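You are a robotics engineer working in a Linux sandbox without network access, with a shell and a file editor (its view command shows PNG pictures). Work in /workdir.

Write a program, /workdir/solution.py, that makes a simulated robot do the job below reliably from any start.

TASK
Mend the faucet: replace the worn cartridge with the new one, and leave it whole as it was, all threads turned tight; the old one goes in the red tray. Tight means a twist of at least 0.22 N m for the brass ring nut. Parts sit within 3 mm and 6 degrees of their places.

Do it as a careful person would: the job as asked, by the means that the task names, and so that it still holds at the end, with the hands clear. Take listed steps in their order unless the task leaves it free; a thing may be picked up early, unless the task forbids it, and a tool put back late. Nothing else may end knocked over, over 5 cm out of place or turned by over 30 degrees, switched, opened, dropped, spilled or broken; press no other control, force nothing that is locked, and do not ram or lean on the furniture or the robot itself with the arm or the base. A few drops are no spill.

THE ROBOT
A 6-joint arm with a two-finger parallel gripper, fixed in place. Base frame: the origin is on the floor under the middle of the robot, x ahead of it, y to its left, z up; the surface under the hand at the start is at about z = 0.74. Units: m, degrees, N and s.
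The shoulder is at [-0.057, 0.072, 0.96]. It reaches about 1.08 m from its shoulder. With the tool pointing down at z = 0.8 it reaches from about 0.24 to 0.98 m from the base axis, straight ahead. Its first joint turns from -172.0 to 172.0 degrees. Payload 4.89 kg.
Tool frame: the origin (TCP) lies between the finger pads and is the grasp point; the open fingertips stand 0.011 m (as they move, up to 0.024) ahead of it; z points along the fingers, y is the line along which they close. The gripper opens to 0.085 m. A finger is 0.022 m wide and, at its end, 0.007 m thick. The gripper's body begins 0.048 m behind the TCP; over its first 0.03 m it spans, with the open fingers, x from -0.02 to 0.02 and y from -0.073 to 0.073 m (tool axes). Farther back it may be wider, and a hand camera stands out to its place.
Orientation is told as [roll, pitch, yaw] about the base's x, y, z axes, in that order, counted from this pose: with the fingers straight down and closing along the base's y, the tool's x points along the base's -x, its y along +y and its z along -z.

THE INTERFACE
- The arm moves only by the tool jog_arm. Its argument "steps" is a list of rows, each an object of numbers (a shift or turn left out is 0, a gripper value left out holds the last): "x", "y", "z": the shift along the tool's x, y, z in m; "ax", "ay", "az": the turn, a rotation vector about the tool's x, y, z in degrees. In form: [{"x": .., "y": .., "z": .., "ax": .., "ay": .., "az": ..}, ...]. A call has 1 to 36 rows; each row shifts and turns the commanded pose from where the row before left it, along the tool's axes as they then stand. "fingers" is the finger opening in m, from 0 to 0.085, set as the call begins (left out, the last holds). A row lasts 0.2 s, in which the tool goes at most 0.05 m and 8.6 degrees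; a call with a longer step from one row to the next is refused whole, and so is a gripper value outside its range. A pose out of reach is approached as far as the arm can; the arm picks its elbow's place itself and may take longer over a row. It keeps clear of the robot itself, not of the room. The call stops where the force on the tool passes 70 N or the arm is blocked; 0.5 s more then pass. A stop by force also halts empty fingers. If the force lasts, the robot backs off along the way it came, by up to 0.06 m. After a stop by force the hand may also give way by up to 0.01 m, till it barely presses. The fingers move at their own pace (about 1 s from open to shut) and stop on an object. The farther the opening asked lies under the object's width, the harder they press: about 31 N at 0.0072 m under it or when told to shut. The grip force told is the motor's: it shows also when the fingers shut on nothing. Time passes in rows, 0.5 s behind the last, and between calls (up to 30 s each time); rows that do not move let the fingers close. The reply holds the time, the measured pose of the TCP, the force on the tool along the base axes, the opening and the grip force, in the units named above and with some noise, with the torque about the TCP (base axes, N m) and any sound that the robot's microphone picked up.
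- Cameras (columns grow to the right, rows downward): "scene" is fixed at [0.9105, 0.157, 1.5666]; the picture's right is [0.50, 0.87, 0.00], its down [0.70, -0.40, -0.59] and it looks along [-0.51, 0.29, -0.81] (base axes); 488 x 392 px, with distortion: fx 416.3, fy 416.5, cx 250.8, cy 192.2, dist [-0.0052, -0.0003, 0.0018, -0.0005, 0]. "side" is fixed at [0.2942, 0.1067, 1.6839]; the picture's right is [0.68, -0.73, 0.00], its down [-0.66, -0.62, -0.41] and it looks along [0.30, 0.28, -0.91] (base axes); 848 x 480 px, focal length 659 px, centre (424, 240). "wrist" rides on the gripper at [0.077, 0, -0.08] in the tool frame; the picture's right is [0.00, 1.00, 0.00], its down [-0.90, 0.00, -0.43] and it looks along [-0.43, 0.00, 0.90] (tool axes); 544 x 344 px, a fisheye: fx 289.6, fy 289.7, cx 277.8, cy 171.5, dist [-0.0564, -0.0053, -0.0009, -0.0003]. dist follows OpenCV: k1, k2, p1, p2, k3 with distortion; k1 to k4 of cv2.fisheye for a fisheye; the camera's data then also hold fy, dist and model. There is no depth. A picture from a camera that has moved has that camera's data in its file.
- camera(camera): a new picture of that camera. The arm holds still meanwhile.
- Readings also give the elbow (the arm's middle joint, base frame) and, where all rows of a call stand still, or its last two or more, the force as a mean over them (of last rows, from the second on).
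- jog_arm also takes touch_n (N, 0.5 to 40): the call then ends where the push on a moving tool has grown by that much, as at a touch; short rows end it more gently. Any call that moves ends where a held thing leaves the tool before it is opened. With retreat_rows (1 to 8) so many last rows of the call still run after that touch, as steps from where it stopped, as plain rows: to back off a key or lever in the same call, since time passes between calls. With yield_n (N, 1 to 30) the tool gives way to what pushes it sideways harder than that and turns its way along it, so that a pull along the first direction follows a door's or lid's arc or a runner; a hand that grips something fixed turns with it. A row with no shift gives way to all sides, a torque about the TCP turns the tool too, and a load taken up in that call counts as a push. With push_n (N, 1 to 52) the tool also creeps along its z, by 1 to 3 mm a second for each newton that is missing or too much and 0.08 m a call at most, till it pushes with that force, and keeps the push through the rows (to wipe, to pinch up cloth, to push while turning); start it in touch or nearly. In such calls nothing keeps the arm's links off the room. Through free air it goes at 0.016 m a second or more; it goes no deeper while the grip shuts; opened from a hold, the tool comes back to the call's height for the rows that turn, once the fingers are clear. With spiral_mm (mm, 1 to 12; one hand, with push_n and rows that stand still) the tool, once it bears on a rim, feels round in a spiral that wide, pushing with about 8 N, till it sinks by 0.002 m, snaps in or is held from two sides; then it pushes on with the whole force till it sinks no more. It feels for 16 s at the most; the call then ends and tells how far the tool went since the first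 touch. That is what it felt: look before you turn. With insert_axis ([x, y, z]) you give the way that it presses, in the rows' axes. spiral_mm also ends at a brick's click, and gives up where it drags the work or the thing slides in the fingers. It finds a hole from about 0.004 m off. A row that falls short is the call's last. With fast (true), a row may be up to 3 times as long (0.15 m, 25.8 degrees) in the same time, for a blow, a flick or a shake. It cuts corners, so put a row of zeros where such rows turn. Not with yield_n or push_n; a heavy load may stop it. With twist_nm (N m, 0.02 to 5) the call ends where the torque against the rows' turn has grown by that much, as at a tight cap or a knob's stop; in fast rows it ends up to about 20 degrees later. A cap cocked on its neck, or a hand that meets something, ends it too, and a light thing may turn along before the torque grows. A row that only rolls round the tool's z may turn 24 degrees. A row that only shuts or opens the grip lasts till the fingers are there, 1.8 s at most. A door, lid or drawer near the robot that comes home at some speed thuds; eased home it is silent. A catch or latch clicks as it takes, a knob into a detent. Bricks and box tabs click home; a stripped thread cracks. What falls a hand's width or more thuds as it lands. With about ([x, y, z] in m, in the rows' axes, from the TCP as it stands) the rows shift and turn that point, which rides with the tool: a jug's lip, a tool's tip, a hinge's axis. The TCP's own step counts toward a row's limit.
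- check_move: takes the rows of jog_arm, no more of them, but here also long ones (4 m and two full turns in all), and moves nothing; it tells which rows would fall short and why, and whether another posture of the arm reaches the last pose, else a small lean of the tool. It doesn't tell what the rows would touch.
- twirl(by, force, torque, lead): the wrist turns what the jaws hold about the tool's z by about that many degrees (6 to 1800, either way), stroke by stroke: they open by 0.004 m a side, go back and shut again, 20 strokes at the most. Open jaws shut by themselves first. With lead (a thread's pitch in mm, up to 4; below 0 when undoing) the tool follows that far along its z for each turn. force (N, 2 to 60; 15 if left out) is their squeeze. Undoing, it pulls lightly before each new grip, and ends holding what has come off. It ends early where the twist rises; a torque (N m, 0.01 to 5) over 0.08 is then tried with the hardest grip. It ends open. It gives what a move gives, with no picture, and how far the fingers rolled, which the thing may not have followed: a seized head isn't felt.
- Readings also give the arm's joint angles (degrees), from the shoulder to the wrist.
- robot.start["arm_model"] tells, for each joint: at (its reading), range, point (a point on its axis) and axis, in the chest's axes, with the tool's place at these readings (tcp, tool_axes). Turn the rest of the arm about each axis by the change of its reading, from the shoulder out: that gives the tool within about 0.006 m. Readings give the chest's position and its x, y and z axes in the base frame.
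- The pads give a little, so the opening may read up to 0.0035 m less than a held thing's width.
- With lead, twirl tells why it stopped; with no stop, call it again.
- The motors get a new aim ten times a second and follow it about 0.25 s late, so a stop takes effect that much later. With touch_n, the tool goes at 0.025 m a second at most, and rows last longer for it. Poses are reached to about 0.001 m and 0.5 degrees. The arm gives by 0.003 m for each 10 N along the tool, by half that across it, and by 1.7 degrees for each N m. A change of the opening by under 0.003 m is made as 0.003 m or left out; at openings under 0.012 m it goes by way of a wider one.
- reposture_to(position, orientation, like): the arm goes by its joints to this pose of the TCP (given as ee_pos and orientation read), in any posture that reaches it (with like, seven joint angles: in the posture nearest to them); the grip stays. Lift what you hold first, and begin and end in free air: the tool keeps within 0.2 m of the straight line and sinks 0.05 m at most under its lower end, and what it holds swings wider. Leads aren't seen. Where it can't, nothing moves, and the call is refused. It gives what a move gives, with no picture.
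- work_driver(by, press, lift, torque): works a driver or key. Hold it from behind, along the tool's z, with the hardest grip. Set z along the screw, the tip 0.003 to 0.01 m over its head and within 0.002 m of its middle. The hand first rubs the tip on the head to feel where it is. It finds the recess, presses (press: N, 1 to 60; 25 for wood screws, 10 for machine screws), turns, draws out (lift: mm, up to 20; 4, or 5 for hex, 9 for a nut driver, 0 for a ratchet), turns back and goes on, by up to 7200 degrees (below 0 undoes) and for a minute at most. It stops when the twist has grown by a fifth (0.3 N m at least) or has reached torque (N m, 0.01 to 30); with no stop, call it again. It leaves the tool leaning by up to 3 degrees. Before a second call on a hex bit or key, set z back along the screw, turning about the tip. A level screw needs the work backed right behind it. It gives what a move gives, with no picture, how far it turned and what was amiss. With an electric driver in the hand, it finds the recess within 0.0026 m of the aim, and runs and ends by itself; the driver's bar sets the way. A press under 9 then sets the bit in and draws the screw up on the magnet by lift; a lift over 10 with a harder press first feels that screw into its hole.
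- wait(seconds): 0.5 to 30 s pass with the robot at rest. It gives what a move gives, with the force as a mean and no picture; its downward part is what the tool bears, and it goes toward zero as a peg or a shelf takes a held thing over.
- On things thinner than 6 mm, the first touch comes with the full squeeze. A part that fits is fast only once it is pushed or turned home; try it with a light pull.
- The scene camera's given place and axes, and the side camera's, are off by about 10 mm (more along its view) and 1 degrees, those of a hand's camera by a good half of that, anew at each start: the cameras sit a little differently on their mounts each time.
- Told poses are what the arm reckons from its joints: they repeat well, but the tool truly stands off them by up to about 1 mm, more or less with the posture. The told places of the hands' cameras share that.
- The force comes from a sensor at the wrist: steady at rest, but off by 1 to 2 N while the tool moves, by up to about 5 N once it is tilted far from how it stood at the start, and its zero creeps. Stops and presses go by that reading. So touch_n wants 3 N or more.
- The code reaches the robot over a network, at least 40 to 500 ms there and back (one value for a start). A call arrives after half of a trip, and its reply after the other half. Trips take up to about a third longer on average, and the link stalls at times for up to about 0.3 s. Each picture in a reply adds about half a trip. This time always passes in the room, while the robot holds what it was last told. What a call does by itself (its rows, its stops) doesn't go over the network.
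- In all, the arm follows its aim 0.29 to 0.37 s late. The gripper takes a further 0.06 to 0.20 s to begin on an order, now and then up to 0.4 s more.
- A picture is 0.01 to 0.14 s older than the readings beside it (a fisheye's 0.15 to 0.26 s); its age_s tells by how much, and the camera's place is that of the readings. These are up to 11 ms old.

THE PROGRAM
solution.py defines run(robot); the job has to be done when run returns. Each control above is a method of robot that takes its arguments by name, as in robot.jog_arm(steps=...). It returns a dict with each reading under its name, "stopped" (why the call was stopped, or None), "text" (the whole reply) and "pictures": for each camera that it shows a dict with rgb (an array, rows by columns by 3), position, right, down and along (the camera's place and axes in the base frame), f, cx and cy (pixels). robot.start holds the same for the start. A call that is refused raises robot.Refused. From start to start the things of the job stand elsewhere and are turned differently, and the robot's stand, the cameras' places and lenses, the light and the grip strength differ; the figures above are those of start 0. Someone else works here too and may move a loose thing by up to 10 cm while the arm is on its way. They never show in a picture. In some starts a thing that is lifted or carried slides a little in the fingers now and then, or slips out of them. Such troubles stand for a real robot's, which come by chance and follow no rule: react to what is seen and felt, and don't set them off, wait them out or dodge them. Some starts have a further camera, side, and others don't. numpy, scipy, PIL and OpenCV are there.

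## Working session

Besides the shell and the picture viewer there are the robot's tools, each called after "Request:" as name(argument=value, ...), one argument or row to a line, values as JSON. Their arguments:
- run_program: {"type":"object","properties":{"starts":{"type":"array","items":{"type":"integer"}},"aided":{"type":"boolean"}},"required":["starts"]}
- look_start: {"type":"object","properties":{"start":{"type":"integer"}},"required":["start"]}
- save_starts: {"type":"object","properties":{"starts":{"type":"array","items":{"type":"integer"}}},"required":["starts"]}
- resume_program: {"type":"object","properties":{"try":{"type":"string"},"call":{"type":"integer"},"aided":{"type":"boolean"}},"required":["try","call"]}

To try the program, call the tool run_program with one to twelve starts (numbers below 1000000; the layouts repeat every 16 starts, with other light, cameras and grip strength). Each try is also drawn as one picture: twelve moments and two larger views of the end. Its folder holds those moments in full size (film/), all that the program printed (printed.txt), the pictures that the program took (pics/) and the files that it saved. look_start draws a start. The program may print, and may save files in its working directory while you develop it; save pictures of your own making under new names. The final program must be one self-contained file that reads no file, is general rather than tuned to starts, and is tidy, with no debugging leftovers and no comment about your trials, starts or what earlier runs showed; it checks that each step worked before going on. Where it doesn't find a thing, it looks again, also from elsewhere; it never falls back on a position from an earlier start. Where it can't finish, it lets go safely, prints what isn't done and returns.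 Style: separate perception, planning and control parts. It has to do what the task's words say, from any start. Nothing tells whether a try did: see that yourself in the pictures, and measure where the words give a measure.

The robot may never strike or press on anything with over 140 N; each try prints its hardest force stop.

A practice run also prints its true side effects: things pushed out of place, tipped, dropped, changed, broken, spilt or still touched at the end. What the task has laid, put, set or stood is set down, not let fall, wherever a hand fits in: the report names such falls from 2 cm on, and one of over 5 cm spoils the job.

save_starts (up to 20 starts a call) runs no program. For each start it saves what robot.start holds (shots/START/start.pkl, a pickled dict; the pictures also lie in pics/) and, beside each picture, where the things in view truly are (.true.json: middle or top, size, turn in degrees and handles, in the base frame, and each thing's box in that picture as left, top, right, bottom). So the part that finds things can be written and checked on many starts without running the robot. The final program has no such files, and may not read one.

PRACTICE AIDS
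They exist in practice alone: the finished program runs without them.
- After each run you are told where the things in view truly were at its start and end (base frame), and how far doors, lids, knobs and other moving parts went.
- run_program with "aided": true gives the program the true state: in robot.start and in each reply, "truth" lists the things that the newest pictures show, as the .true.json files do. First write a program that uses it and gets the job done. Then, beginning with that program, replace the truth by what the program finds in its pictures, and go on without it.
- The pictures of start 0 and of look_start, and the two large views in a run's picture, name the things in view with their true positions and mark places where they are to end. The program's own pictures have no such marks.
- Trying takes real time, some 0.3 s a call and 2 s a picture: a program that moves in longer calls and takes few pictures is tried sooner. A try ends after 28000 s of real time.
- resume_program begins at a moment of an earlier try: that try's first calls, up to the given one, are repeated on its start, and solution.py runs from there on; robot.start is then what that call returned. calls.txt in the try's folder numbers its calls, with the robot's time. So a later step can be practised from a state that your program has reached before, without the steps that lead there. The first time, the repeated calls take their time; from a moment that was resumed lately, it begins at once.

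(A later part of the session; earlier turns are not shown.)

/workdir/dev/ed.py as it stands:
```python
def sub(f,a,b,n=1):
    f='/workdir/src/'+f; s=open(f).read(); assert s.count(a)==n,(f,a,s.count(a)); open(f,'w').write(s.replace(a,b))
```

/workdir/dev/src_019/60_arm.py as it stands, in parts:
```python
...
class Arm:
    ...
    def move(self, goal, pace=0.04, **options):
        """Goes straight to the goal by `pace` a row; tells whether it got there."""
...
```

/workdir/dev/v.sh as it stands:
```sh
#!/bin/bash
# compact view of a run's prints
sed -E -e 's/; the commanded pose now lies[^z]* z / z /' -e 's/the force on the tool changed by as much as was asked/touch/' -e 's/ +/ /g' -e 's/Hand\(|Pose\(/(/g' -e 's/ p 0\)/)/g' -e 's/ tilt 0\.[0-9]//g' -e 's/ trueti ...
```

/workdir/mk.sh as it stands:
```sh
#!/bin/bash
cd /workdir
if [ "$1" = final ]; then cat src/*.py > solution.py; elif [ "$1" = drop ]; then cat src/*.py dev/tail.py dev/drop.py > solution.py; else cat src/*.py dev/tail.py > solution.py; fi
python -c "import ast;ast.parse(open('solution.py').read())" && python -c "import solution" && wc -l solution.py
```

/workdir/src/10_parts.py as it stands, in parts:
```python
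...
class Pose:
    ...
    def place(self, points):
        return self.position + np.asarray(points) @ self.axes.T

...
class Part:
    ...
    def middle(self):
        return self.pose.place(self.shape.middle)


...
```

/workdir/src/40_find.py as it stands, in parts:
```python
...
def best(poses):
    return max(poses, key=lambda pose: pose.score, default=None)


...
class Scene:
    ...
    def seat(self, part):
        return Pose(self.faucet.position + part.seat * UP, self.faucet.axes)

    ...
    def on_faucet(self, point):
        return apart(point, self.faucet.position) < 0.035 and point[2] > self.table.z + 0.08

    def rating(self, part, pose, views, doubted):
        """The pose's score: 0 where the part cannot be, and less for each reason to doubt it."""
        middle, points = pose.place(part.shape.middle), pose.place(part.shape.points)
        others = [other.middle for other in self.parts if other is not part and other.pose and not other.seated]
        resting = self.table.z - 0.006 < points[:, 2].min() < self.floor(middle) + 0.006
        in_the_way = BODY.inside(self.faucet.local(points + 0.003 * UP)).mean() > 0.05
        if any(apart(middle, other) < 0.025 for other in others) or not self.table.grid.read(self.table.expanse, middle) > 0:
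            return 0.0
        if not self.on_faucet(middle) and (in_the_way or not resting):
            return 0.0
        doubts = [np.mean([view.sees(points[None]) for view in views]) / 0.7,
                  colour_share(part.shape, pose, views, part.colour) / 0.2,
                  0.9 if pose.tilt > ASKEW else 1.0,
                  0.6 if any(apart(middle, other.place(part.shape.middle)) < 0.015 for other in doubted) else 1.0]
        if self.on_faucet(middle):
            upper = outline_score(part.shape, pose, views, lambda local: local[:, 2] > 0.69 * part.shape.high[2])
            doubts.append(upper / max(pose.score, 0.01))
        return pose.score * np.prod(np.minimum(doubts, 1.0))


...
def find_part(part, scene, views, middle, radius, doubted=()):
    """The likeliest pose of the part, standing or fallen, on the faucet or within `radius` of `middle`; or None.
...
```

```bash
cd /workdir && cat src/70_job.py; cat dev/tail.py dev/topple.py
```

```text
# ---------------------------------------------------------------- the job

TRIES = 9
TIGHT = 0.4
# Views of the table around the faucet: offset of the aim in x and y, distance, yaw and pitch.
SURVEY = ((-0.08, -0.08, 0.30, 0, 20), (0.0, -0.05, 0.36, 0, 0), (-0.05, -0.05, 0.33, 45, 0), (-0.02, -0.03, 0.33, 90, -10),
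          (0.0, -0.05, 0.33, 135, 0), (0.0, -0.05, 0.33, 180, 0), (-0.05, -0.08, 0.30, 180, 20), (-0.05, -0.08, 0.30, 90, 20))
# Ever wider searches for a lost part: radius, height of the hand, and its yaws.
SEARCH = ((0.14, 0.22, (0, 90)), (0.14, 0.2, (180, -45)), (0.35, 0.3, (45, 135)), (0.35, 0.3, (0, 90, 180)))


class Job:
    def __init__(self, robot):
        self.robot, self.arm = robot, Arm(robot)
        self.lever, self.dome, self.nut, self.worn, self.new = self.parts = faucet_parts()
        self.mount, self.scene = np.zeros(6), None
        self.held = self.grasp = None
        self.failed_grips, self.phantoms = [], []       # since a part was last taken; phantoms are poses that held nothing

    @property
    def load(self):
        """The points of the held part in the tool's frame."""
        return self.grasp.place(self.held.shape.points) if self.held else None

    # ---- looking

    def look(self):
        view = View(self.robot.camera(camera="wrist")["pictures"]["wrist"], self.mount)
        hand = self.arm.hand
        view.hide_hand(hand, self.arm.gap)
        if self.held:
            view.hide(hand.position + self.load @ hand.axes.T)
        view.faucet = self.scene and self.scene.faucet
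        return view

    def look_from_above(self, point, yaws, height=0.125):
        views = []
        for yaw in yaws:
            self.hover(viewpoint(point, yaw, height, self.scene.table))
            views.append(self.look())
        return views

    def spot_faucet(self):
        """Rough poses of the faucet, seen from the height at which the hand starts."""
        z = self.arm.hand.position[2]
        cameras = [name for name in self.robot.start["pictures"] if name != "wrist"]
        places = likely_places([View(self.robot.camera(camera=name)["pictures"][name]) for name in cameras])
        places += [at_height(BASE + 0.7 * heading(angle), TABLE_GUESS) for angle in (50, 30, 70, 10, -10)]
        for place in places:
            views = []
            for yaw in (60, 120):
                self.arm.move(aimed_at(place, 0.42, yaw).at(z))
                views.append(self.look())
            faucet = find_faucet(views, place, 0.22)
            if faucet.score > WELL_SEEN:
                yield faucet

    def survey(self):
        """Calibrates the camera and maps the faucet, the tray, the new cartridge and the free table."""
        for rough in self.spot_faucet():
            views = []
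            for x, y, distance, yaw, pitch in SURVEY:
                self.arm.move(aimed_at(at_height(rough.position + (x, y, 0), TABLE_GUESS + 0.02), distance, yaw, pitch))
                views.append(self.look())
            self.arm.move(Hand(self.arm.hand.position, 90).at(self.robot.start["ee_pos"][2]))
            mount, z, agreeing = calibrate(views, rough.position + (-0.05, -0.05, 0))
            faucet = find_faucet(views[1::2], at_height(rough.position, z), 0.05)
            faucet = fit_outline(WHOLE, faucet, views, (3, 3, 1, 0.05, 0.05, 2))
            if agreeing > 100 and faucet.score > 1.25 * WELL_SEEN:
                break
        else:
            raise Trouble("the faucet was not found")
        self.mount, faucet = mount, Pose(faucet.position, turn("z", faucet.yaw))
        table = Table(views, faucet)
        tray = find_tray(views[::2], table) or find_tray(views[1::2], table)
        if not tray:
            raise Trouble("the red tray was not found")
        self.scene = Scene(table, faucet, tray, self.parts)
        for view in views:
            view.faucet = faucet
        blue = [spot for view in views for spot in colour_blobs(view, "blue", 0.0005, table.grid, table.z + 0.02)]
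        table.map_out(np.vstack([self.scene.things(), *blue]))
        self.new.pose = find_part(self.new, self.scene, views[1::2], faucet.position, 0.35)
        if not self.new.pose:
            self.new.pose = Pose(faucet.position - (0.15, 0, 0))
            self.locate(self.new)
        table.map_out(self.scene.things())

    def inspect(self, part, doubted=()):
        """Looks closely at where the part should be; returns the pose that fits best there, or None."""
        middle, keyed = part.middle, part is self.new and not part.seated
        yaws = [easy_yaw(middle) + yaw for yaw in ((-135, -45, 45, 135) if keyed else (-45, 45))]
        views = self.look_from_above(middle, yaws if self.arm.hand.yaw < easy_yaw(middle) else yaws[::-1])
        if part.seated:
            return fit_outline(part.shape, part.pose, views, (2, 2, 1.5, 0.2, 0.2, 2), reaches=(3, 2, 2))
        pose = find_part(part, self.scene, views, middle, 0.03, doubted)
        if not pose or pose.score < CLEARLY_SEEN or apart(pose.place(part.shape.middle), middle) > 0.02:
            pose = find_part(part, self.scene, views, middle, 0.1, doubted)
        if pose and part.shape is CARTRIDGE and pose.tilt < ASKEW:
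            return replace(turn_cartridge(pose, views), score=pose.score)
        return pose

    def confirm(self, part):
        """Whether a close look shows the part where it should be."""
        pose = self.inspect(part)
        return bool(pose and pose.score > WELL_SEEN)

    def search(self, part, last, stage, doubted):
        """Looks over the table from higher up; returns the likeliest pose of the part, or None."""
        radius, height, yaws = stage
        middle = last if radius < 0.3 else self.scene.faucet.position - (0.05, 0.05, 0)
        return find_part(part, self.scene, self.look_from_above(middle, yaws, height), middle, radius, doubted)

    def locate(self, part):
        """Finds the part: where it was last, else around there, else anywhere on the table."""
        last, sightings = part.middle, []
        for stage in (None, *SEARCH):
            if stage:
                part.seated = False
                part.pose = self.search(part, last, stage, self.phantoms + sightings) or part.pose
            pose = self.inspect(part, self.phantoms + sightings)
            if pose:
                sightings.append(pose)
                expected = np.linalg.norm(pose.place(part.shape.middle) - last) < 0.008
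                if pose.score > (WELL_SEEN if expected else CLEARLY_SEEN):
                    break
        if not sightings or best(sightings).score < FAINTLY_SEEN:
            raise Trouble(f"the {part.name} was not found")
        part.pose = best(sightings)
        part.astray &= part.pose.score < CLEARLY_SEEN

    # ---- handling

    def travel(self, goal):
        """Up, across and down to the goal, clear of everything known."""
        arm = self.arm
        for stop in route(arm.hand, goal, travel_boxes(arm.gap, self.load), self.scene, self.scene.obstacles(without=self.held)):
            hand = arm.hand
            if np.linalg.norm(stop.position - hand.position) > 0.003 or abs(stop.yaw - hand.yaw) + abs(stop.pitch - hand.pitch) > 2:
                if not arm.move(stop, 0.025 if self.held else 0.04):
                    self.scene.clutter.append(np.array(tiles(arm.hand.position + 0.06 * UP, 0.1, 0.02)))
                    raise Mishap("the hand was stopped on its way")

    def hover(self, goal):
        """Travels to the lowest safe height above the goal."""
        z = safe_height(goal, goal, travel_boxes(self.arm.gap, self.load), self.scene, self.scene.obstacles(without=self.held))
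        self.travel(goal.at(max(z, goal.position[2])))

    def reach(self, part, grip):
        """Brings the open fingers round the part, after a last look at it."""
        self.hover(grip.entry or grip.hand)
        now = fit_outline(part.shape, part.pose, [self.look()], STANDING, reaches=(4, 3, 2))
        if now.score < 0.7 * WELL_SEEN or apart(now.place(part.shape.middle), part.middle) > 0.003:
            raise Mishap(f"the {part.name} has moved")
        self.arm.open(grip.gap)
        if any(self.arm.lower(stop, 0.005) for stop in (grip.entry, grip.hand) if stop):
            raise Mishap(f"something is in the way of the {part.name}")
        self.arm.align(grip.hand)

    def take(self, part, final_yaw=None):
        """Grips the part and draws it clear of where it is; tells whether it is held upright from above."""
        self.locate(part)
        neighbours = [other for other in self.parts if other is not part and not (part.seated or other.seated)
                      and apart(other.middle, part.middle) < 0.08]
        for other in neighbours:
            self.locate(other)
        grip = choose_grip(part, self.scene, final_yaw, self.failed_grips)
        for other in () if grip.clear else sorted(neighbours, key=lambda other: apart(other.middle, part.middle)):
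            aside = choose_grip(other, self.scene, None, self.failed_grips)
            if aside.clear and not self.scene.in_tray(other.middle):
                self.pick(other, aside)
                self.park()
                raise Mishap(f"the {other.name} was in the way of the {part.name}")
        self.pick(part, grip)
        return part.pose.tilt <= ASKEW and not grip.hand.pitch

    def pick(self, part, grip):
        """Takes the part with this grip."""
        arm = self.arm
        self.failed_grips.append(grip)
        self.reach(part, grip)
        grasp = arm.hand.grasp_of(part.pose)
        if part is self.nut and part.seated:
            self.unscrew()
        part.seated = False
        try:
            arm.close(grip.width)
        except Mishap:
            self.phantoms += [part.pose] if arm.gap < 0.003 else []
            raise
        way = [arm.hand.raised(0.003), grip.entry.raised(0.003), grip.entry.raised(0.015)] if grip.entry else [arm.hand.raised(0.015)]
        if not all(arm.move(stop, 0.003, touch_n=25) for stop in way):
            raise Mishap(f"the {part.name} is stuck")
        self.held, self.grasp, self.failed_grips, self.phantoms, part.astray = part, grasp, [], [], False

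    def unscrew(self):
        """Undoes the nut until a light pull lifts it."""
        arm, grip = self.arm, self.scene.seat(self.nut).place(self.nut.hold * UP)
        for degrees in (900, 250, 250, 250, 500, 500, 1000):
            arm.twirl(-degrees, torque=1.0)
            if arm.told("come off"):
                return
            arm.move(Hand(grip, arm.hand.yaw), 0.004)
            arm.close(self.nut.width)
            if arm.move(arm.hand.raised(0.005), 0.001, touch_n=6):
                return
        raise Trouble("the nut does not come off")

    def let_go(self, rise=0.04):
        """Opens the fingers a little, draws the hand up, and opens them wide."""
        self.held = None
        if self.arm.reading["grip_force"] > 10:
            self.arm.open(self.arm.gap + 0.02)
        self.arm.move(self.arm.hand.raised(rise), 0.02)
        self.arm.open(OPEN)

    def set_down(self, goal):
        """Lowers the held part until it rests, with the hand at about `goal`, and lets it go; tells whether it could."""
        if all(self.arm.lower(goal.raised(0.014), 0.005) for _ in range(2)):
            return False
        self.arm.lower(goal.raised(-0.005))
        self.held.pose = goal.carries(self.grasp)
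        self.let_go()
        return True

    def park(self):
        """Puts the held part on a free piece of the table, tipping it towards upright if it had fallen."""
        part = self.held
        for _ in range(TRIES):
            goal = parking_place(part, self.grasp, self.arm.gap, self.arm.hand.yaw, self.scene)
            self.hover(goal)
            spot = at_height(goal.position, self.scene.table.z)
            footprint = (goal.carries(self.grasp).place(part.shape.points) - spot) * (1.3, 1.3, 0) + spot
            if is_bare(self.look(), footprint) and self.set_down(goal):
                return
            self.scene.clutter.append(spot + CARTRIDGE.points[::2])
        raise Trouble(f"there is no room to put the {part.name} down")

    def take_upright(self, part, final_yaw=None):
        """Takes the part and tells whether it is held upright; if not, it is set down nearer to upright."""
        if not self.take(part, final_yaw):
            self.park()
        return self.held is part

    def put_in_tray(self):
        for rise in np.linspace(0.1, 0.2, TRIES):
            expected = self.scene.tray.position
            spot = expected - 0.012 * heading(bearing(expected - BASE)) + (TRAY_FLOOR + self.held.hold) * UP
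            goal = Hand(spot, self.arm.hand.yaw if reachable(Hand(spot, self.arm.hand.yaw), self.scene.table) else easy_yaw(spot))
            self.hover(drawn_in(goal.raised(rise)))
            tray = find_tray([self.look()], self.scene.table)
            self.scene.tray = tray or self.scene.tray
            if tray and apart(tray.position, expected) < 0.008:
                self.hover(goal)
                if self.set_down(goal):
                    return
        raise Trouble("the red tray was not found")

    def recover(self):
        """After a mishap: empties the hand and draws it up, so that the next try begins with a look."""
        arm = self.arm
        if self.held:
            if arm.width:
                arm.lower(arm.hand.at(self.scene.table.z))
            under = at_height(arm.hand.position, self.scene.floor(arm.hand.position))
            self.held.pose, self.held.astray = Pose(under, turn("z", arm.hand.carries(self.grasp).yaw)), True
        self.let_go()

    def persist(self, attempt, *arguments):
        """Repeats an attempt until it tells that its aim is reached."""
        why = "it did not work"
        for _ in range(TRIES):
            try:
                if attempt(*arguments):
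                    return
            except Mishap as mishap:
                why = str(mishap)
                self.recover()
        raise Trouble(why)

    # ---- the steps

    def take_off(self, part):
        if not part.seated:
            self.locate(part)
        if apart(part.middle, self.scene.faucet.position) < 0.08:
            self.take(part)
            self.park()
            self.locate(part)
        return apart(part.middle, self.scene.faucet.position) >= 0.08

    def find_axis(self):
        """The bare brass nut shows the faucet's axis more exactly than the chrome did."""
        middle = self.scene.faucet.position
        views = self.look_from_above(middle, easy_yaw(middle) + np.array([135, 45, -45, -135]))
        nut = fit_outline(NUT, Pose(middle + (self.nut.seat - 0.004) * UP), views, (2, 2, 2, 0.1, 0.1, 1))
        if nut.score > WELL_SEEN:
            self.scene.faucet.position = at_height(nut.position, middle[2])
            self.nut.pose, self.worn.pose = Pose(nut.position), self.scene.seat(self.worn)
        return nut.score > WELL_SEEN

    def discard(self, part):
        if not self.take_upright(part):
            return False
        self.put_in_tray()
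        self.locate(part)
        return self.scene.in_tray(part.middle)

    def put_on(self, part):
        arm, seat = self.arm, self.scene.seat(part)
        if not self.take_upright(part, seat.yaw):
            return False
        yaw = easy_yaw(seat.position) if part.round else arm.hand.yaw + seat.yaw - arm.hand.carries(self.grasp).yaw
        goal = Hand(seat.position + part.hold * UP, wound(yaw, seat.position))
        self.travel(goal.raised(part.rim + MARGIN))
        if not arm.feel_home(goal, part.rim, part.slack, (0, 0) if part.round else (0, 5, -5, 10, -10)):
            self.park()
            return False
        arm.push(8)
        self.let_go()
        part.pose, part.seated = seat, True
        part.seated = self.confirm(part)
        return part.seated

    def tighten(self):
        arm, seat = self.arm, self.scene.seat(self.nut)
        grip = Hand(seat.position + self.nut.hold * UP, easy_yaw(seat.position))
        self.hover(grip)
        arm.open(self.nut.width + 0.02)
        for _ in range(4):
            arm.lower(replace(grip, yaw=arm.hand.yaw), 0.004)
            arm.twirl(1500, torque=TIGHT)
            if arm.reading["stopped"]:
                break
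        arm.close(self.nut.width)
        tight = arm.resists_twist(0.3)
        self.let_go()
        return tight

    def press_lever(self):
        """Presses the lever onto the stem with the shut fingertips, then tries it with a light pull."""
        arm, seat = self.arm, self.scene.seat(self.lever)
        grip = Hand(seat.position + self.lever.hold * UP, wound(seat.yaw, seat.position))
        self.hover(grip)
        arm.jog([STILL], fingers=0.0)
        arm.lower(grip.raised(fingertip(0.0) - 0.004))
        any("snap" in arm.push(force) for force in (30, 38, 46))
        arm.move(grip.raised(0.04), 0.01)
        arm.open(self.lever.width + 0.02)
        arm.lower(grip, 0.004)
        arm.jog([STILL] * 4)
        unloaded = arm.lift
        arm.close(self.lever.width)
        fast = arm.resists_pull(unloaded, 2.5)
        self.let_go()
        self.lever.pose = seat
        return fast and self.confirm(self.lever)

    def steps(self):
        return [("find the parts", self.survey),
                ("take the lever off", lambda: self.persist(self.take_off, self.lever)),
                ("take the dome off", lambda: self.persist(self.take_off, self.dome)),
                ("find the faucet's axis", lambda: self.persist(self.find_axis)),
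                ("unscrew the nut", lambda: self.persist(self.take_off, self.nut)),
                ("put the worn cartridge in the tray", lambda: self.persist(self.discard, self.worn)),
                ("put the new cartridge in", lambda: self.persist(self.put_on, self.new)),
                ("put the nut on", lambda: self.persist(self.put_on, self.nut)),
                ("tighten the nut", lambda: self.persist(self.tighten)),
                ("put the dome on", lambda: self.persist(self.put_on, self.dome)),
                ("put the lever on", lambda: self.persist(self.put_on, self.lever)),
                ("press the lever home", lambda: self.persist(self.press_lever))]

    def withdraw(self):
        """Puts down whatever is still held and takes the hand clear."""
        try:
            if self.held:
                self.park()
        except (Trouble, Mishap):
            pass
        self.recover()
        hand = self.arm.hand
        self.arm.move(Hand(hand.position, hand.yaw).at(self.robot.start["ee_pos"][2]))


def run(robot):
    job = Job(robot)
    steps = job.steps()
    for done, (name, step) in enumerate(steps):
        try:
            step()
        except (Trouble, Mishap, robot.Refused) as trouble:
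            print(f"Could not {name}: {trouble}. Not done: {', '.join(left for left, _ in steps[done:])}.")
            break
    else:
        print("The faucet is mended, and the worn cartridge is in the red tray.")
    job.withdraw()


# ======== development wrapper (not part of the final program)
import pickle, time, traceback, functools
np.set_printoptions(precision=4, suppress=True, linewidth=200)
_run = run
_LOG = []; _S = dict(depth=0, truth={}, job=None, last=None)
_N = {"lever": "chrome lever", "dome": "chrome dome cover", "nut": "brass ring nut", "worn cartridge": "worn cartridge", "new cartridge": "new cartridge"}
def _p(*a): print(f"{_S['last']['t']:5.0f}", '  ' * _S['depth'], *a)
def _truth(part, pose):
    if not pose: return ''
    part = replace(part, pose=pose)
    t = _S['truth'].get(_N[part.name])
    if not t: return ''
    c = np.array(t['centre'], float); y = t.get('yaw', 0)
    if part.name == 'lever': c -= 0.03 * heading(y)
    if 'cartr' in part.name: c -= 0.001 * heading(y - 90)
    c[2] = t['foot_top_z'][0]
    if t.get('tilt', 0) > 5: return f"TOPPLED true centre {t['centre']} yaw {y} tilt {t['tilt']} z {t['foot_top_z']} mine {part.pose.place((part.shape.low + part.shape.high) / 2)}"
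    return f"ERR {np.round((part.pose.position - c) * 1000, 1)} yaw {wrap(part.pose.yaw - y):.1f} truetilt {t.get('tilt')}"
def _fmt(x):
    if isinstance(x, Pose): return f"Pose({x.position} yaw {x.yaw:.1f} tilt {x.tilt:.1f} sc {x.score:.2f})"
    if isinstance(x, Hand): return f"Hand({x.position} yaw {x.yaw:.1f} p {x.pitch:.0f})"
    if isinstance(x, Part): return x.name
    if isinstance(x, Grip): return f"{_fmt(x.hand)} gap {x.gap:.3f} {'entry ' + _fmt(x.entry) if x.entry else ''}"
    if isinstance(x, list) and (not x or isinstance(x[0], (Grip, Pose))): return f'[{len(x)}]'
    if isinstance(x, (list, tuple)) and x and isinstance(x[0], View): return f"{len(x)} views"
    if isinstance(x, tuple): return '(' + ', '.join(map(_fmt, x)) + ')'
    if isinstance(x, (Scene, Job, Arm, Table, Shape, View)): return ''
    if isinstance(x, np.ndarray) and x.size > 6: return 'arr'
    if isinstance(x, float): return f"{x:.4g}"
    if callable(x): return getattr(x, '__name__', 'f')
    return str(x)[:60].replace('\n', ' ')
def _wrap(f, enter=False):
    @functools.wraps(f)
    def g(*a, **k):
        args = ' '.join(s for s in map(_fmt, a) if s)
        if enter: _p('>', f.__name__, args, f"[call {_S['calls']}]"); _S['depth'] += 1
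        t = time.process_time()
        try: r = f(*a, **k)
        except Exception as e:
            if enter: _S['depth'] -= 1
            _p('!', f.__name__, type(e).__name__, e)
            if enter: _S.setdefault('mishaps', []).append(f"{_S['last']['t']:.0f} {e}")
            raise
        if enter: _S['depth'] -= 1
        extra = ''
        if f.__name__ in ('inspect',): extra = _truth(a[1], r)
        if f.__name__ in ('find_axis', 'survey'): extra = _fmt(a[0].scene.faucet) + _fmt(a[0].new.pose) + str(a[0].mount)
        if f.__name__ in ('lower', 'push', 'align'): extra = f"at {a[0].hand.position} F {a[0].lift}"; r_ = r
        if f.__name__ == 'lower' and not r: return r
        _p('<' if enter else '-', f.__name__, '' if enter else args, '=>', _fmt(r) if f.__name__ != 'push' else '', extra, f"cpu {time.process_time() - t:.0f}" if time.process_time() - t > 3 and not enter else '')
        return r
    return g
for _n in ('find_faucet', 'find_tray', 'find_part', 'calibrate', 'choose_grip', 'parking_place', 'turn_cartridge', 'is_bare'):
    if _n in globals(): globals()[_n] = _wrap(globals()[_n])
for _n in ('inspect', 'reach', 'set_down', 'recover', 'unscrew'):
    if hasattr(Job, _n): setattr(Job, _n, _wrap(getattr(Job, _n)))
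for _n in ('survey', 'take_off', 'find_axis', 'discard', 'put_on', 'tighten', 'press_lever', 'stand_up', 'final_look'):
    if hasattr(Job, _n): setattr(Job, _n, _wrap(getattr(Job, _n), True))
for _n in ('lower', 'push', 'feel_home', 'resists_twist', 'resists_pull'):
    setattr(Arm, _n, _wrap(getattr(Arm, _n)))
class _Robot:
    def __init__(s, r): s.r = r; s.start = r.start; s.Refused = r.Refused; _S['last'] = r.start; _S['calls'] = 0
    def __getattr__(s, name):
        def call(**k):
            _S['calls'] += 1
            d = getattr(s.r, name)(**k)
            if name == 'camera':
                for t in d.get('truth') or []:
                    o = _S['truth'].get(t['name']); j = _S['job']
                    c = lambda t: np.array(t.get('centre') or t.get('top'))
                    if o and 'tube' not in t['name'] and apart(c(o), c(t)) > 0.004 and not (j and j.held and _N[j.held.name] == t['name']):
                        _p('TRUE moved', t['name'], c(o), '->', c(t), 'yaw', t.get('yaw'), 'tilt', t.get('tilt'))
                    _S['truth'][t['name']] = t
                _LOG.append((f"{_S['calls']}", dict(_S['last'], **d)))
                return d
            _S['last'] = d
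            ex = [l for l in d['text'].split('\n') if not l.startswith(('t:', 'ee_pos', 'orientation', 'ft_', 'finger_gap', 'grip_force', 'joint angles', 'elbow', 'chest', 'joints allow', 'mean force', 'stops so far'))]
            ex = [l.replace('; the commanded pose is now the measured one', '') for l in ex]
            if ex and not (len(ex) == 1 and 'touch' in ex[0] and 'stopped' in ex[0]): _p('    *', name, ' | '.join(ex)[:250], 'z', d['ee_pos'][2], 'gap', d['finger_gap'], 'Tz', d['ft_torque'][2])
            return d
        return call
_init = Job.__init__
def _i(self, robot): _init(self, robot); _S['job'] = self
Job.__init__ = _i
def run(robot):
    try: _run(_Robot(robot))
    except Exception: traceback.print_exc(); print(traceback.format_exc())
    j = _S['job']; print(' ' * 2600 + '.', 'mishaps', _S.get('mishaps', []))
    try: pickle.dump(dict(log=_LOG, mount=j.mount, faucet=j.scene and (j.scene.faucet.position, j.scene.faucet.yaw)), open('log.pkl', 'wb'))
    except Exception as e: print('no log', e)


# ======== development only: topples parts on purpose, to exercise the righting
_rng = np.random.default_rng(int(time.time()) % 100000)
def _topple(job, part):
    arm, sc = job.arm, job.scene
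    for k in range(3):
        try:
            job.take(part); break
        except Mishap: job.recover()
    obstacles = sc.obstacles(without=part); boxes = hand_boxes(arm.gap + 0.02)
    while True:
        spot = sc.faucet.position + np.append(_rng.normal((-0.08, -0.02), 0.07), 0)
        g = Hand(spot, easy_yaw(spot) + _rng.uniform(-120, 120), 70); pts = g.carries(job.grasp).place(part.shape.points)
        g = g.raised(sc.table.z - min(pts[:, 2].min(), lowest(g, boxes))); pts = g.carries(job.grasp).place(part.shape.points)
        if reachable(g, sc.table) and clearance(g, boxes, obstacles) > 0.012 and cKDTree(obstacles[:, :2]).query(pts[:, :2])[0].min() > 0.015 and sc.table.grid.read(sc.table.room, pts).min() > 0.06: break
    try: job.hover(g); job.set_down(g)
    except Mishap: job.recover()
    _p('TOPPLE', part.name, g.position)
def _run(robot):
    job = Job(robot); lost = []
    job.survey()
    for k in range(2):
        try:
            _topple(job, job.lever); job.locate(job.lever); _topple(job, job.dome); job.locate(job.dome)
            if k == 0: job.persist(job.find_axis)
            job.persist(job.put_on, job.dome); job.persist(job.put_on, job.lever)
        except (Trouble, Mishap, robot.Refused) as trouble:
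            print('LOST', trouble); lost.append(str(trouble)); break
    job.withdraw()
    print('\n' * 3, ' ' * 3000, 'LOST', lost)
```

```bash
cd /workdir && dev/v.sh 024_start0 200 | awk '$1>=900' | grep -v -E "turn_cartr|recover| find_part" | head -150
```

```text
 939 - reach lever ([0.4379 0.3287 0.7671] yaw 3.4) gap 0.060  
 961 - lower ([0.4869 0.4803 0.8855] yaw 179.9) => True at [0.4872 0.4802 0.8906] F 0.1 
 961 - feel_home ([0.4869 0.4803 0.8885] yaw 179.9) 0.014 0.009 (0, 5, -5, 10, -10) => True 
 964 - push 8 => at [0.4871 0.4802 0.8905] F 4.5 
 975 TRUE moved chrome lever [0.408 0.325 0.758] -> [0.517 0.481 0.88 ] yaw 1.0 tilt 0
 980 - inspect lever => ([0.4865 0.4812 0.863 ] yaw -0.2 sc 0.50) ERR [-0.5 0.7 1. ] yaw -1.2 
 980 < put_on => True 
 985 - inspect lever [0] => ([0.4866 0.4812 0.8628] yaw -0.2 sc 0.49) ERR [-0.4 0.7 0.8] yaw -1.2 
 985 - choose_grip lever None [0] => ([0.4866 0.4812 0.8888] yaw -0.2) gap 0.060 
 998 - reach lever ([0.4866 0.4812 0.8888] yaw -0.2) gap 0.060  
 1019 - lower ([0.4094 0.3324 0.81 ] yaw -81.0 p 70) => True at [0.4091 0.3327 0.8149] F 2.5 
 1024 - set_down ([0.4094 0.3324 0.815 ] yaw -81.0 p 70) => True 
 1024 TOPPLE lever [0.4094 0.3324 0.815 ]
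 1032 TRUE moved chrome lever [0.517 0.481 0.88 ] -> [0.402 0.353 0.758] yaw -85.0 tilt 0
 1036 - inspect lever [0] => ([0.3989 0.3829 0.7412] yaw -84.9 sc 0.40) ERR [-0.5 0. 1.2] yaw 0.1 cpu 37
 1074 - inspect dome [0] => ([0.4872 0.481 0.8271] yaw -0.2 sc 0.40) ERR [ 0.2 -0. 1.1] yaw -95.2 
 1074 - choose_grip dome None [0] => ([0.4872 0.481 0.8531] yaw 35.8) gap 0.073 
 1088 - reach dome ([0.4872 0.481 0.8531] yaw 35.8) gap 0.073  
 1110 - lower ([0.4983 0.3521 0.7708] yaw -38.7 p 70) => True at [0.4978 0.3525 0.775 ] F 4.7 
 1115 - set_down ([0.4983 0.3521 0.7758] yaw -38.7 p 70) => True 
 1115 TOPPLE dome [0.4983 0.3521 0.7758]
 1122 TRUE moved chrome dome cover [0.487 0.481 0.841] -> [0.525 0.33 0.756] yaw 81.0 tilt 180
 1126 - inspect dome [0] => ([0.5251 0.3299 0.7697] yaw 1.3 tilt 178.9 sc 0.33) TOPPLED true centre [0.525, 0.33, 0.756] yaw 81.0 tilt 180 z [0.74, 0.771] mine [0.5254 0.3299 0.7542] cpu 19
 1189 - inspect dome [1] => ([0.4864 0.4811 0.8184] yaw 5.7 tilt 1.4 sc 0.33) TOPPLED true centre [0.525, 0.33, 0.756] yaw 81.0 tilt 180 z [0.74, 0.771] mine [0.4861 0.4809 0.8339] cpu 26
 1265 - inspect dome [2] => ([0.4862 0.4806 0.8187] yaw -1.4 sc 0.23) TOPPLED true centre [0.525, 0.33, 0.756] yaw 81.0 tilt 180 z [0.74, 0.771] mine [0.486 0.4806 0.8342] cpu 26
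 1335 - inspect dome [3] => ([0.4862 0.4806 0.8189] yaw -0.3 sc 0.22) TOPPLED true centre [0.525, 0.33, 0.756] yaw 81.0 tilt 180 z [0.74, 0.771] mine [0.486 0.4807 0.8344] cpu 25
 1409 - inspect dome [4] => ([0.4886 0.4809 0.815 ] yaw -0.6 tilt 2.5 sc 0.22) TOPPLED true centre [0.525, 0.33, 0.756] yaw 81.0 tilt 180 z [0.74, 0.771] mine [0.4881 0.4806 0.8304] cpu 27
 1409 > put_on dome [call 360]
 1440 - inspect dome [0] => ([0.4887 0.481 0.815 ] yaw -2.0 tilt 3.0 sc 0.37) TOPPLED true centre [0.525, 0.33, 0.756] yaw 81.0 tilt 180 z [0.74, 0.771] mine [0.4879 0.4806 0.8305] cpu 4
 1440 - choose_grip dome -0.129 [0] => ([0.4875 0.4804 0.841 ] yaw 34.0) gap 0.073 
 1454 - reach dome ([0.4875 0.4804 0.841 ] yaw 34.0) gap 0.073  
 1458 ! put_on Mishap the dome is stuck
 1463 > put_on dome [call 372]
 1472 - inspect dome [0] => ([0.4882 0.4807 0.8155] yaw 0.3 tilt 1.5 sc 0.45) TOPPLED true centre [0.525, 0.33, 0.756] yaw 81.0 tilt 180 z [0.74, 0.771] mine [0.4877 0.4806 0.831 ] cpu 4
 1472 - choose_grip dome -0.129 [1] => ([0.4875 0.4806 0.8415] yaw 48.3) gap 0.073 
 1490 - reach dome ([0.4875 0.4806 0.8415] yaw 48.3) gap 0.073  
 1494 ! put_on Mishap the dome is stuck
 1499 > put_on dome [call 389]
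 1507 - inspect dome [0] => ([0.4887 0.4808 0.815 ] yaw -0.7 tilt 2.2 sc 0.37) TOPPLED true centre [0.525, 0.33, 0.756] yaw 81.0 tilt 180 z [0.74, 0.771] mine [0.4882 0.4805 0.8304] cpu 3
 1507 - choose_grip dome -0.129 [2] => ([0.4879 0.4802 0.8409] yaw 11.3) gap 0.073 
 1520 - reach dome ([0.4879 0.4802 0.8409] yaw 11.3) gap 0.073  
 1525 ! put_on Mishap the dome is stuck
 1530 > put_on dome [call 403]
 1537 - inspect dome [0] => ([0.4862 0.4807 0.8183] yaw -0.3 sc 0.39) TOPPLED true centre [0.525, 0.33, 0.756] yaw 81.0 tilt 180 z [0.74, 0.771] mine [0.486 0.4807 0.8338] cpu 4
 1537 - choose_grip dome -0.129 [3] => ([0.4859 0.4806 0.8443] yaw -12.3) gap 0.073 
 1556 - reach dome ([0.4859 0.4806 0.8443] yaw -12.3) gap 0.073  
 1561 ! put_on Mishap the dome is stuck
 1566 > put_on dome [call 420]
 1573 - inspect dome [0] => ([0.4861 0.4806 0.819 ] yaw -0.2 sc 0.38) TOPPLED true centre [0.525, 0.33, 0.756] yaw 81.0 tilt 180 z [0.74, 0.771] mine [0.4859 0.4806 0.8345] cpu 3
 1573 - choose_grip dome -0.129 [4] => ([0.4858 0.4807 0.845 ] yaw -36.2) gap 0.073 
 1592 - reach dome ([0.4858 0.4807 0.845 ] yaw -36.2) gap 0.073  
 1595 ! put_on Mishap the fingers did not close on the part
 1600 > put_on dome [call 436]
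 1608 - inspect dome [0] => ([0.4863 0.4805 0.8186] yaw -1.3 tilt 1.2 sc 0.38) TOPPLED true centre [0.525, 0.33, 0.756] yaw 81.0 tilt 180 z [0.74, 0.771] mine [0.486 0.4805 0.8341] cpu 3
 1608 - choose_grip dome -0.129 [5] => ([0.4858 0.4806 0.8446] yaw 142.7) gap 0.073 
 1622 - reach dome ([0.4858 0.4806 0.8446] yaw 142.7) gap 0.073  
 1626 ! put_on Mishap the dome is stuck
 1632 > put_on dome [call 450]
 1640 - inspect dome [0] => ([0.4883 0.4806 0.8156] yaw -1.7 tilt 2.6 sc 0.37) TOPPLED true centre [0.525, 0.33, 0.756] yaw 81.0 tilt 180 z [0.74, 0.771] mine [0.4876 0.4804 0.8311] cpu 3
 1640 - choose_grip dome -0.129 [6] => ([0.4872 0.4803 0.8416] yaw 70.3) gap 0.073 
 1654 - reach dome ([0.4872 0.4803 0.8416] yaw 70.3) gap 0.073  
 1659 ! put_on Mishap the dome is stuck
 1664 > put_on dome [call 464]
 1672 - inspect dome [0] => ([0.4863 0.4806 0.819 ] yaw -0.8 tilt 1.0 sc 0.39) TOPPLED true centre [0.525, 0.33, 0.756] yaw 81.0 tilt 180 z [0.74, 0.771] mine [0.486 0.4806 0.8345] cpu 3
 1672 - choose_grip dome -0.129 [7] => ([0.4858 0.4806 0.845 ] yaw 167.2) gap 0.073 
 1690 - reach dome ([0.4858 0.4806 0.845 ] yaw 167.2) gap 0.073  
 1692 ! put_on Mishap the fingers did not close on the part
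 1698 > put_on dome [call 478]
 1707 - inspect dome [0] => ([0.4861 0.4806 0.8188] yaw 0.2 sc 0.38) TOPPLED true centre [0.525, 0.33, 0.756] yaw 81.0 tilt 180 z [0.74, 0.771] mine [0.4859 0.4806 0.8343] cpu 3
 1707 - choose_grip dome -0.129 [8] => ([0.4858 0.4806 0.8448] yaw 120.2) gap 0.073 
 1726 - reach dome ([0.4858 0.4806 0.8448] yaw 120.2) gap 0.073  
 1730 * jog_arm stopped in row 7: the force on the tool passed its limit at 70 N (the readings are from after the stop) z 0.8501 gap 0.0459 Tz 0.02
 1730 ! put_on Mishap a part slipped out of the fingers
LOST a part slipped out of the fingers
 LOST ['a part slipped out of the fingers']
```

```bash
cd /workdir && dev/v.sh 024_start9 200 | awk '$1>=780 && $1<=1100' | grep -v -E "turn_cartr|recover| find_part" | head -60; cat dev/drop.py; cat dev/t_replay.py
```

```text
 796 - is_bare arr => True 
 804 - lower ([0.4561 0.4197 0.7621] yaw -57.3 p 72) => True at [0.4562 0.4192 0.766 ] F 8.7 
 810 - set_down ([0.4561 0.4197 0.7671] yaw -57.3 p 72) => True 
 810 < put_on => False 
 810 > put_on dome [call 261]
 817 TRUE moved chrome dome cover [0.444 0.439 0.871] -> [0.454 0.421 0.755] yaw 93.0 tilt 0
 821 - inspect dome [0] => ([0.4536 0.4201 0.7417] yaw -0.4 sc 0.51) ERR [-0.4 -0.9 1.7] yaw -93.4 cpu 14
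 821 - choose_grip dome -0.01688 [0] => ([0.4537 0.4201 0.7677] yaw 35.6) gap 0.073 
 847 - reach dome ([0.4537 0.4201 0.7677] yaw 35.6) gap 0.073  
 867 - lower ([0.6361 0.5297 0.8509] yaw 32.7) => True at [0.6358 0.5299 0.8544] F 0.6 
 867 - feel_home ([0.6361 0.5297 0.8539] yaw 32.7) 0.018 0.009 (0, 0) => True 
 871 - push 8 => at [0.6358 0.53 0.8543] F 4.7 
 880 TRUE moved chrome dome cover [0.454 0.421 0.755] -> [0.637 0.53 0.841] yaw 91.0 tilt 0
 885 - inspect dome => ([0.6362 0.5296 0.8277] yaw -0.1 sc 0.45) ERR [-0.8 -0.4 1.7] yaw -91.1 
 885 < put_on => True 
 885 > put_on lever [call 291]
 894 - inspect lever [0] => ([0.6704 0.3681 0.7607] yaw -58.8 tilt 86.3 sc 0.35) TOPPLED true centre [0.701, 0.352, 0.756] yaw -60.0 tilt 90 z [0.73, 0.782] mine [0.7001 0.3518 0.7568] cpu 4
 894 - choose_grip lever -0.01688 [0] => ([0.6803 0.3714 0.7693] yaw 15.6 p 45) gap 0.067 
 913 - reach lever ([0.6803 0.3714 0.7693] yaw 15.6 p 45) gap 0.067  
 915 ! put_on Mishap the fingers did not close on the part
 920 > put_on lever [call 306]
 932 - inspect lever [0] => ([0.6714 0.3653 0.7617] yaw -56.9 tilt 86.9 sc 0.34) TOPPLED true centre [0.703, 0.35, 0.756] yaw -57.0 tilt 90 z [0.73, 0.782] mine [0.7017 0.3498 0.7582] cpu 4
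 932 - choose_grip lever -0.01688 [1] => ([0.6731 0.3663 0.7738] yaw 32.6) gap 0.059 
 946 - reach lever ([0.6731 0.3663 0.7738] yaw 32.6) gap 0.059  
 951 - parking_place lever ([0.0022 0.0001 0.013 ] yaw -90.4 tilt 93.1 sc 0.00) 0.0396 32.7 => ([0.7061 0.4197 0.7722] yaw 2.7 p -58) 
 960 - is_bare arr => False 
 960 - parking_place lever ([0.0022 0.0001 0.013 ] yaw -90.4 tilt 93.1 sc 0.00) 0.0396 3.1 => ([0.4861 0.4197 0.7722] yaw 122.7 p -58) 
 977 - is_bare arr => True 
 986 - lower ([0.4861 0.4197 0.7672] yaw 122.7 p -58) => True at [0.4871 0.4196 0.7699] F 0.2 
 991 - set_down ([0.4861 0.4197 0.7722] yaw 122.7 p -58) => True 
 991 < put_on => False 
 991 > put_on lever [call 334]
 998 TRUE moved chrome lever [0.497 0.455 0.873] -> [0.494 0.472 0.756] yaw 33.0 tilt 90
 1002 - inspect lever [0] => ([0.4794 0.4407 0.7592] yaw 34.1 tilt 90.7 sc 0.36) TOPPLED true centre [0.494, 0.472, 0.756] yaw 33.0 tilt 90 z [0.73, 0.782] mine [0.4943 0.4713 0.7561] cpu 34
 1049 - inspect new cartridge [0] => ([0.471 0.5191 0.7415] yaw -95.6 sc 0.49) ERR [-0.9 -0.7 1.5] yaw 2.4 cpu 5
 1049 - choose_grip lever -0.01688 [0] => ([0.4783 0.4423 0.7712] yaw -55.9) gap 0.059 
 1069 - reach lever ([0.4783 0.4423 0.7712] yaw -55.9) gap 0.059  
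 1074 - parking_place lever ([-0.0017 -0.0001 0.0112] yaw 90.1 tilt 89.5 sc 0.00) 0.0396 -55.8 => ([0.4761 0.4197 0.7643] yaw -57.3 p 72) 
 1084 - is_bare arr => True 
 1092 - lower ([0.4761 0.4197 0.7593] yaw -57.3 p 72) => True at [0.4763 0.4192 0.765 ] F 0.5 
 1097 - set_down ([0.4761 0.4197 0.7643] yaw -57.3 p 72) => True 
 1097 < put_on => False 
 1097 > put_on lever [call 364]


# ======== development only: lets parts go at random moments, to exercise the recovery
_P_DROP = 0.5
_rng = np.random.default_rng(int(time.time()) % 100000)
_D = dict(at=None, n=0, last=None)
_take = Job.take
def _take2(self, part, final_yaw=None):
    r = _take(self, part, final_yaw)
    _D['at'] = _S['last']['t'] + _rng.uniform(0, 7) if r and _D['last'] is not part and _rng.random() < _P_DROP else None
    _D['last'] = None if r else _D['last']
    return r
Job.take = _take2
_jog = Arm.jog
def _jog2(self, rows, **o):
    j = _S['job']
    if _D['at'] and j.held and self.width and not o:
        k = max(int((_D['at'] - self.reading['t']) / 0.2), 0)
        if k < len(rows):
            _D['at'] = None; _D['n'] += 1; _D['last'] = j.held
            if k: _jog(self, rows[:k])
            _p('DROP', j.held.name, self.hand.position - j.scene.faucet.position)
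            self.reading = self.robot.jog_arm(steps=rows[k:k + 3], fingers=self.gap + 0.012)
            return _jog(self, [STILL] * 3, fingers=0.0)
    return _jog(self, rows, **o)
Arm.jog = _jog2
def _run(robot):
    job = Job(robot); lost = []
    for name, step in job.steps():
        if any(w in name for w in lost): continue
        try: step()
        except (Trouble, Mishap, robot.Refused) as trouble:
            print('LOST', name, trouble)
            lost += [w for w in ('lever', 'dome', 'nut', 'cartridge') if w in name]
            try: job.recover()
            except Exception: pass
            if 'find' in name or 'new' in name: break
    job.withdraw()
    print('\n' * 3, ' ' * 3000, 'DROPS', _D['n'], 'LOST', lost)
"""replays find_part calls of a run: python t_replay.py RUN t0 t1 [maxradius]"""
from t_re import *
from t_fp import place_others
import re
run,t0,t1=sys.argv[1],float(sys.argv[2]),float(sys.argv[3]); rmax=float(sys.argv[4]) if len(sys.argv)>4 else 1
scene,parts,L,view=rebuild(run); P={p.name:p for p in parts}; print(run,'new',fp(parts[4].pose))
for line in open(f'/workdir/runs/{run}/printed.txt'):
    k=re.match(r'\s*(\d+)\s+- find_part (.*?) (\d) views \[(.*?)\] (\S+) .*=> (.*)',line)
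    if not k or not t0<=float(k[1])<=t1 or float(k[5])>rmax or float(k[1])<50: continue
    t=float(k[1]); part=P[k[2]]; part.seated=False; sel=[(c,d) for c,d in L if d['t']<=t+4][-int(k[3]):]
    T={}
    for c,d in L:
        if int(c)<=int(sel[-1][0]): T.update(tr(d))
    place_others(scene,parts,T,part)
    for p in parts:
        if T.get(NAMES[p.name],{}).get('tilt',0)>5 and p is not part: p.pose=None
    c0=time.time(); p=find_part(part,scene,[view(d) for c,d in sel],np.array(k[4].split(),float),float(k[5])); tt=T[NAMES[part.name]]
    old=re.search(r'sc (\S+)\)',k[6]); e=np.linalg.norm(p.place((part.shape.low+part.shape.high)/2)-tt['centre'])*1000 if p else -1
    print(f"{t:.0f} {part.name} r{k[5]} old {old and old[1]} => {fp(p)} err {e:.0f} truetilt {tt['tilt']} {time.time()-c0:.0f}s",flush=True)
```

```bash
cd /workdir && cp -r src dev/src_024 && cd dev && python - <<'E'
from ed import sub
sub('40_find.py','''        if not self.on_faucet(middle) and (in_the_way or not resting):
            return 0.0
''','''        under_seat = middle[2] < self.seat(part).place(part.shape.middle)[2] - 0.005
        if under_seat if self.on_faucet(middle) else in_the_way or not resting:
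            return 0.0
''')
sub('70_job.py','''        if not all(arm.move(stop, 0.003, touch_n=25) for stop in way):
            raise Mishap''','''        if not all(arm.move(stop, 0.003, touch_n=25) for stop in way):
            self.phantoms.append(part.pose)
            raise Mishap''')
E
cd /workdir && ./mk.sh && cd dev && time python t_replay.py 024_start0 1120 1420
```

```text
1789 solution.py
024_start0 new [358.26 393.47 741.38] yaw -3 tilt 0 sc 0.39
1126 dome r0.03 old 0.39 => [524.98 329.98 769.8 ] yaw -0 tilt 179 sc 0.39 err 2 truetilt 180 2s
1126 dome r0.1 old 0.33 => [525.12 329.88 769.69] yaw 6 tilt 179 sc 0.33 err 2 truetilt 180 15s
1152 dome r0.14 old 0.31 => [525.74 330.6  767.87] yaw 1 tilt 178 sc 0.39 err 4 truetilt 180 30s
1189 dome r0.03 old 0.33 => [483.21 482.51 824.48] yaw 0 tilt 1 sc 0.27 err 179 truetilt 180 3s
1189 dome r0.1 old 0.33 => [483.21 482.51 824.48] yaw 0 tilt 1 sc 0.27 err 179 truetilt 180 18s
1228 dome r0.14 old 0.23 => [525.29 330.49 768.33] yaw -0 tilt 178 sc 0.36 err 3 truetilt 180 15s
1265 dome r0.03 old 0.23 => [493.99 487.55 839.69] yaw -91 tilt 83 sc 0.25 err 170 truetilt 180 1s
1265 dome r0.1 old 0.23 => [493.99 487.55 839.69] yaw -91 tilt 83 sc 0.25 err 170 truetilt 180 10s
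1298 dome r0.35 old 0.25 => [525.3  331.03 768.1 ] yaw -1 tilt 175 sc 0.40 err 3 truetilt 180 30s
1335 dome r0.03 old 0.22 => [486.81 489.87 847.4 ] yaw -116 tilt 73 sc 0.25 err 181 truetilt 180 1s
1335 dome r0.1 old 0.22 => [486.81 489.87 847.4 ] yaw -116 tilt 73 sc 0.25 err 181 truetilt 180 10s
1371 dome r0.35 old 0.25 => [525.87 329.13 741.49] yaw 1 tilt 0 sc 0.35 err 2 truetilt 180 47s
1409 dome r0.03 old 0.22 => [490.39 487.17 848.45] yaw -132 tilt 57 sc 0.31 err 186 truetilt 180 1s
1409 dome r0.1 old 0.22 => [490.39 487.17 848.45] yaw -132 tilt 57 sc 0.31 err 186 truetilt 180 11s
real	5m29.704s
user	5m27.373s
sys	0m0.522s
```

```bash
cd /workdir/dev && python - <<'E'
from ed import sub
sub('70_job.py','''            pose = find_part(part, self.scene, views, middle, 0.1, doubted)
''','''            pose = best(filter(None, (pose, find_part(part, self.scene, views, middle, 0.1, doubted))))
''')
E
cd /workdir && ./mk.sh
```

```text
1789 solution.py
```

Request:
run_program(
  starts=[16,17,18,19,20,21,22,23,24,25,26,27],
  aided=true,
)

```text
start 16: the program ran to its end; ended at 761 s after 308 calls; force stops 0; side effects: none; picture: runs/025_start16/film.png
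truly, at the start (base frame, m): new cartridge middle [0.36, 0.393, 0.779], turned 92.0 degrees; chrome dome cover middle [0.487, 0.48, 0.841], turned 0.0 degrees; chrome lever middle [0.517, 0.48, 0.879], turned 0.0 degrees; red tray top [0.681, 0.383, 0.744], turned 8.0 degrees
truly, at the end (base frame, m): new cartridge middle [0.487, 0.479, 0.838], turned 0.0 degrees; chrome dome cover middle [0.487, 0.479, 0.841], turned 12.0 degrees; chrome lever middle [0.517, 0.48, 0.879], turned 0.0 degrees; worn cartridge middle [0.668, 0.374, 0.783], turned 0.0 degrees; red tray top [0.681, 0.383, 0.744], turned 8.0 degrees; faucet leaflet middle [0.505, 0.692, 0.873], turned 8.0 degrees; red tray middle [0.681, 0.383, 0.754], turned 8.0 degrees
                                                                                                                                                                                                                                                                                                                                                                                                                                                                                                                                                                                                                                                                                                                                                                                                                                                                                                                                                                                                                                                                                                                                                                                                                                                                                                                                                                                                                                                                                                                                                                                                                                                                                                         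                                                                                                                                                                                                                                                                                                                                                                                                                                                                                                                                                                                                                                                                                                                                                                                                                                                                              . mishaps []

start 17: the program ran to its end; ended at 742 s after 299 calls; force stops 0; side effects: none; picture: runs/025_start17/film.png
truly, at the start (base frame, m): new cartridge middle [0.418, 0.548, 0.779], turned 148.0 degrees; chrome dome cover middle [0.637, 0.63, 0.841], turned 0.0 degrees; chrome lever middle [0.667, 0.63, 0.879], turned 0.0 degrees; red tray top [0.73, 0.482, 0.744], turned -2.0 degrees
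truly, at the end (base frame, m): new cartridge middle [0.638, 0.629, 0.838], turned 0.0 degrees; chrome dome cover middle [0.638, 0.63, 0.841], turned -10.0 degrees; chrome lever middle [0.667, 0.63, 0.879], turned 0.0 degrees; worn cartridge middle [0.72, 0.473, 0.783], turned 0.0 degrees; red tray top [0.73, 0.482, 0.744], turned -2.0 degrees; red tray middle [0.73, 0.482, 0.754], turned -2.0 degrees; faucet leaflet middle [0.623, 0.932, 0.873], turned 12.0 degrees
                                                                                                                                                                                                                                                                                                                                                                                                                                                                                                                                                                                                                                                                                                                                                                                                                                                                                                                                                                                                                                                                                                                                                                                                                                                                                                                                                                                                                                                                                                                                                                                                                                                                                                                                                                                                                                                                                                                                                                                                      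                                                                                                                                                                                                                                                                                                                                                                                                                                                                                                                                                                                 . mishaps []

start 18: the program ran to its end; ended at 770 s after 318 calls; force stops 0; side effects: none; picture: runs/025_start18/film.png
truly, at the start (base frame, m): new cartridge middle [0.394, 0.53, 0.779], turned -161.0 degrees; chrome dome cover middle [0.587, 0.53, 0.841], turned 0.0 degrees; chrome lever middle [0.617, 0.53, 0.879], turned 0.0 degrees; red tray top [0.742, 0.399, 0.744], turned -14.0 degrees; red tube plug middle [0.109, 0.547, 0.748], turned 0.0 degrees; green tube plug middle [0.162, 0.547, 0.748], turned 0.0 degrees; red tube plug middle [0.029, 0.547, 0.748], turned 0.0 degrees; green tube plug middle [0.242, 0.547, 0.748], turned 0.0 degrees; red tube middle [0.069, 0.435, 0.744]; green tube middle [0.202, 0.434, 0.744]
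truly, at the end (base frame, m): new cartridge middle [0.587, 0.529, 0.838], turned 0.0 degrees; chrome dome cover middle [0.586, 0.529, 0.841], turned -1.0 degrees; chrome lever middle [0.617, 0.53, 0.879], turned 0.0 degrees; worn cartridge middle [0.731, 0.392, 0.783], turned 2.0 degrees; red tray top [0.742, 0.399, 0.744], turned -14.0 degrees; faucet leaflet middle [0.591, 0.755, 0.873], turned 9.0 degrees; red tray middle [0.742, 0.399, 0.754], turned -14.0 degrees
                                                                                                                                                                                                                                                                                                                                                                                                                                                                                                                                                                                                                                                                                                                                                                                                                                                                                                                                                                                                                                                                                                                                                                                                                                                                                                                                                                                                                                                                                                                                                                                                                                                                                                                                                                                                                                                                                                                                                                                                  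                                                                                                                                                                                                                                                                                                                                                                                                                                                                                                                                                                                     . mishaps []

start 19: the program ran to its end; ended at 764 s after 305 calls; force stops 0; side effects: none; picture: runs/025_start19/film.png
truly, at the start (base frame, m): new cartridge middle [0.532, 0.412, 0.779], turned 95.0 degrees; chrome dome cover middle [0.587, 0.53, 0.841], turned 0.0 degrees; chrome lever middle [0.617, 0.53, 0.879], turned 0.0 degrees; red tray top [0.764, 0.452, 0.744], turned -6.0 degrees; green tube middle [0.202, 0.435, 0.744]
truly, at the end (base frame, m): new cartridge middle [0.587, 0.528, 0.838], turned 0.0 degrees; chrome dome cover middle [0.588, 0.53, 0.841], turned -1.0 degrees; chrome lever middle [0.617, 0.531, 0.879], turned 1.0 degrees; worn cartridge middle [0.754, 0.443, 0.783], turned 0.0 degrees; red tray top [0.764, 0.453, 0.744], turned -6.0 degrees; faucet leaflet middle [0.551, 0.762, 0.873], turned -15.0 degrees; red tray middle [0.764, 0.453, 0.754], turned -6.0 degrees
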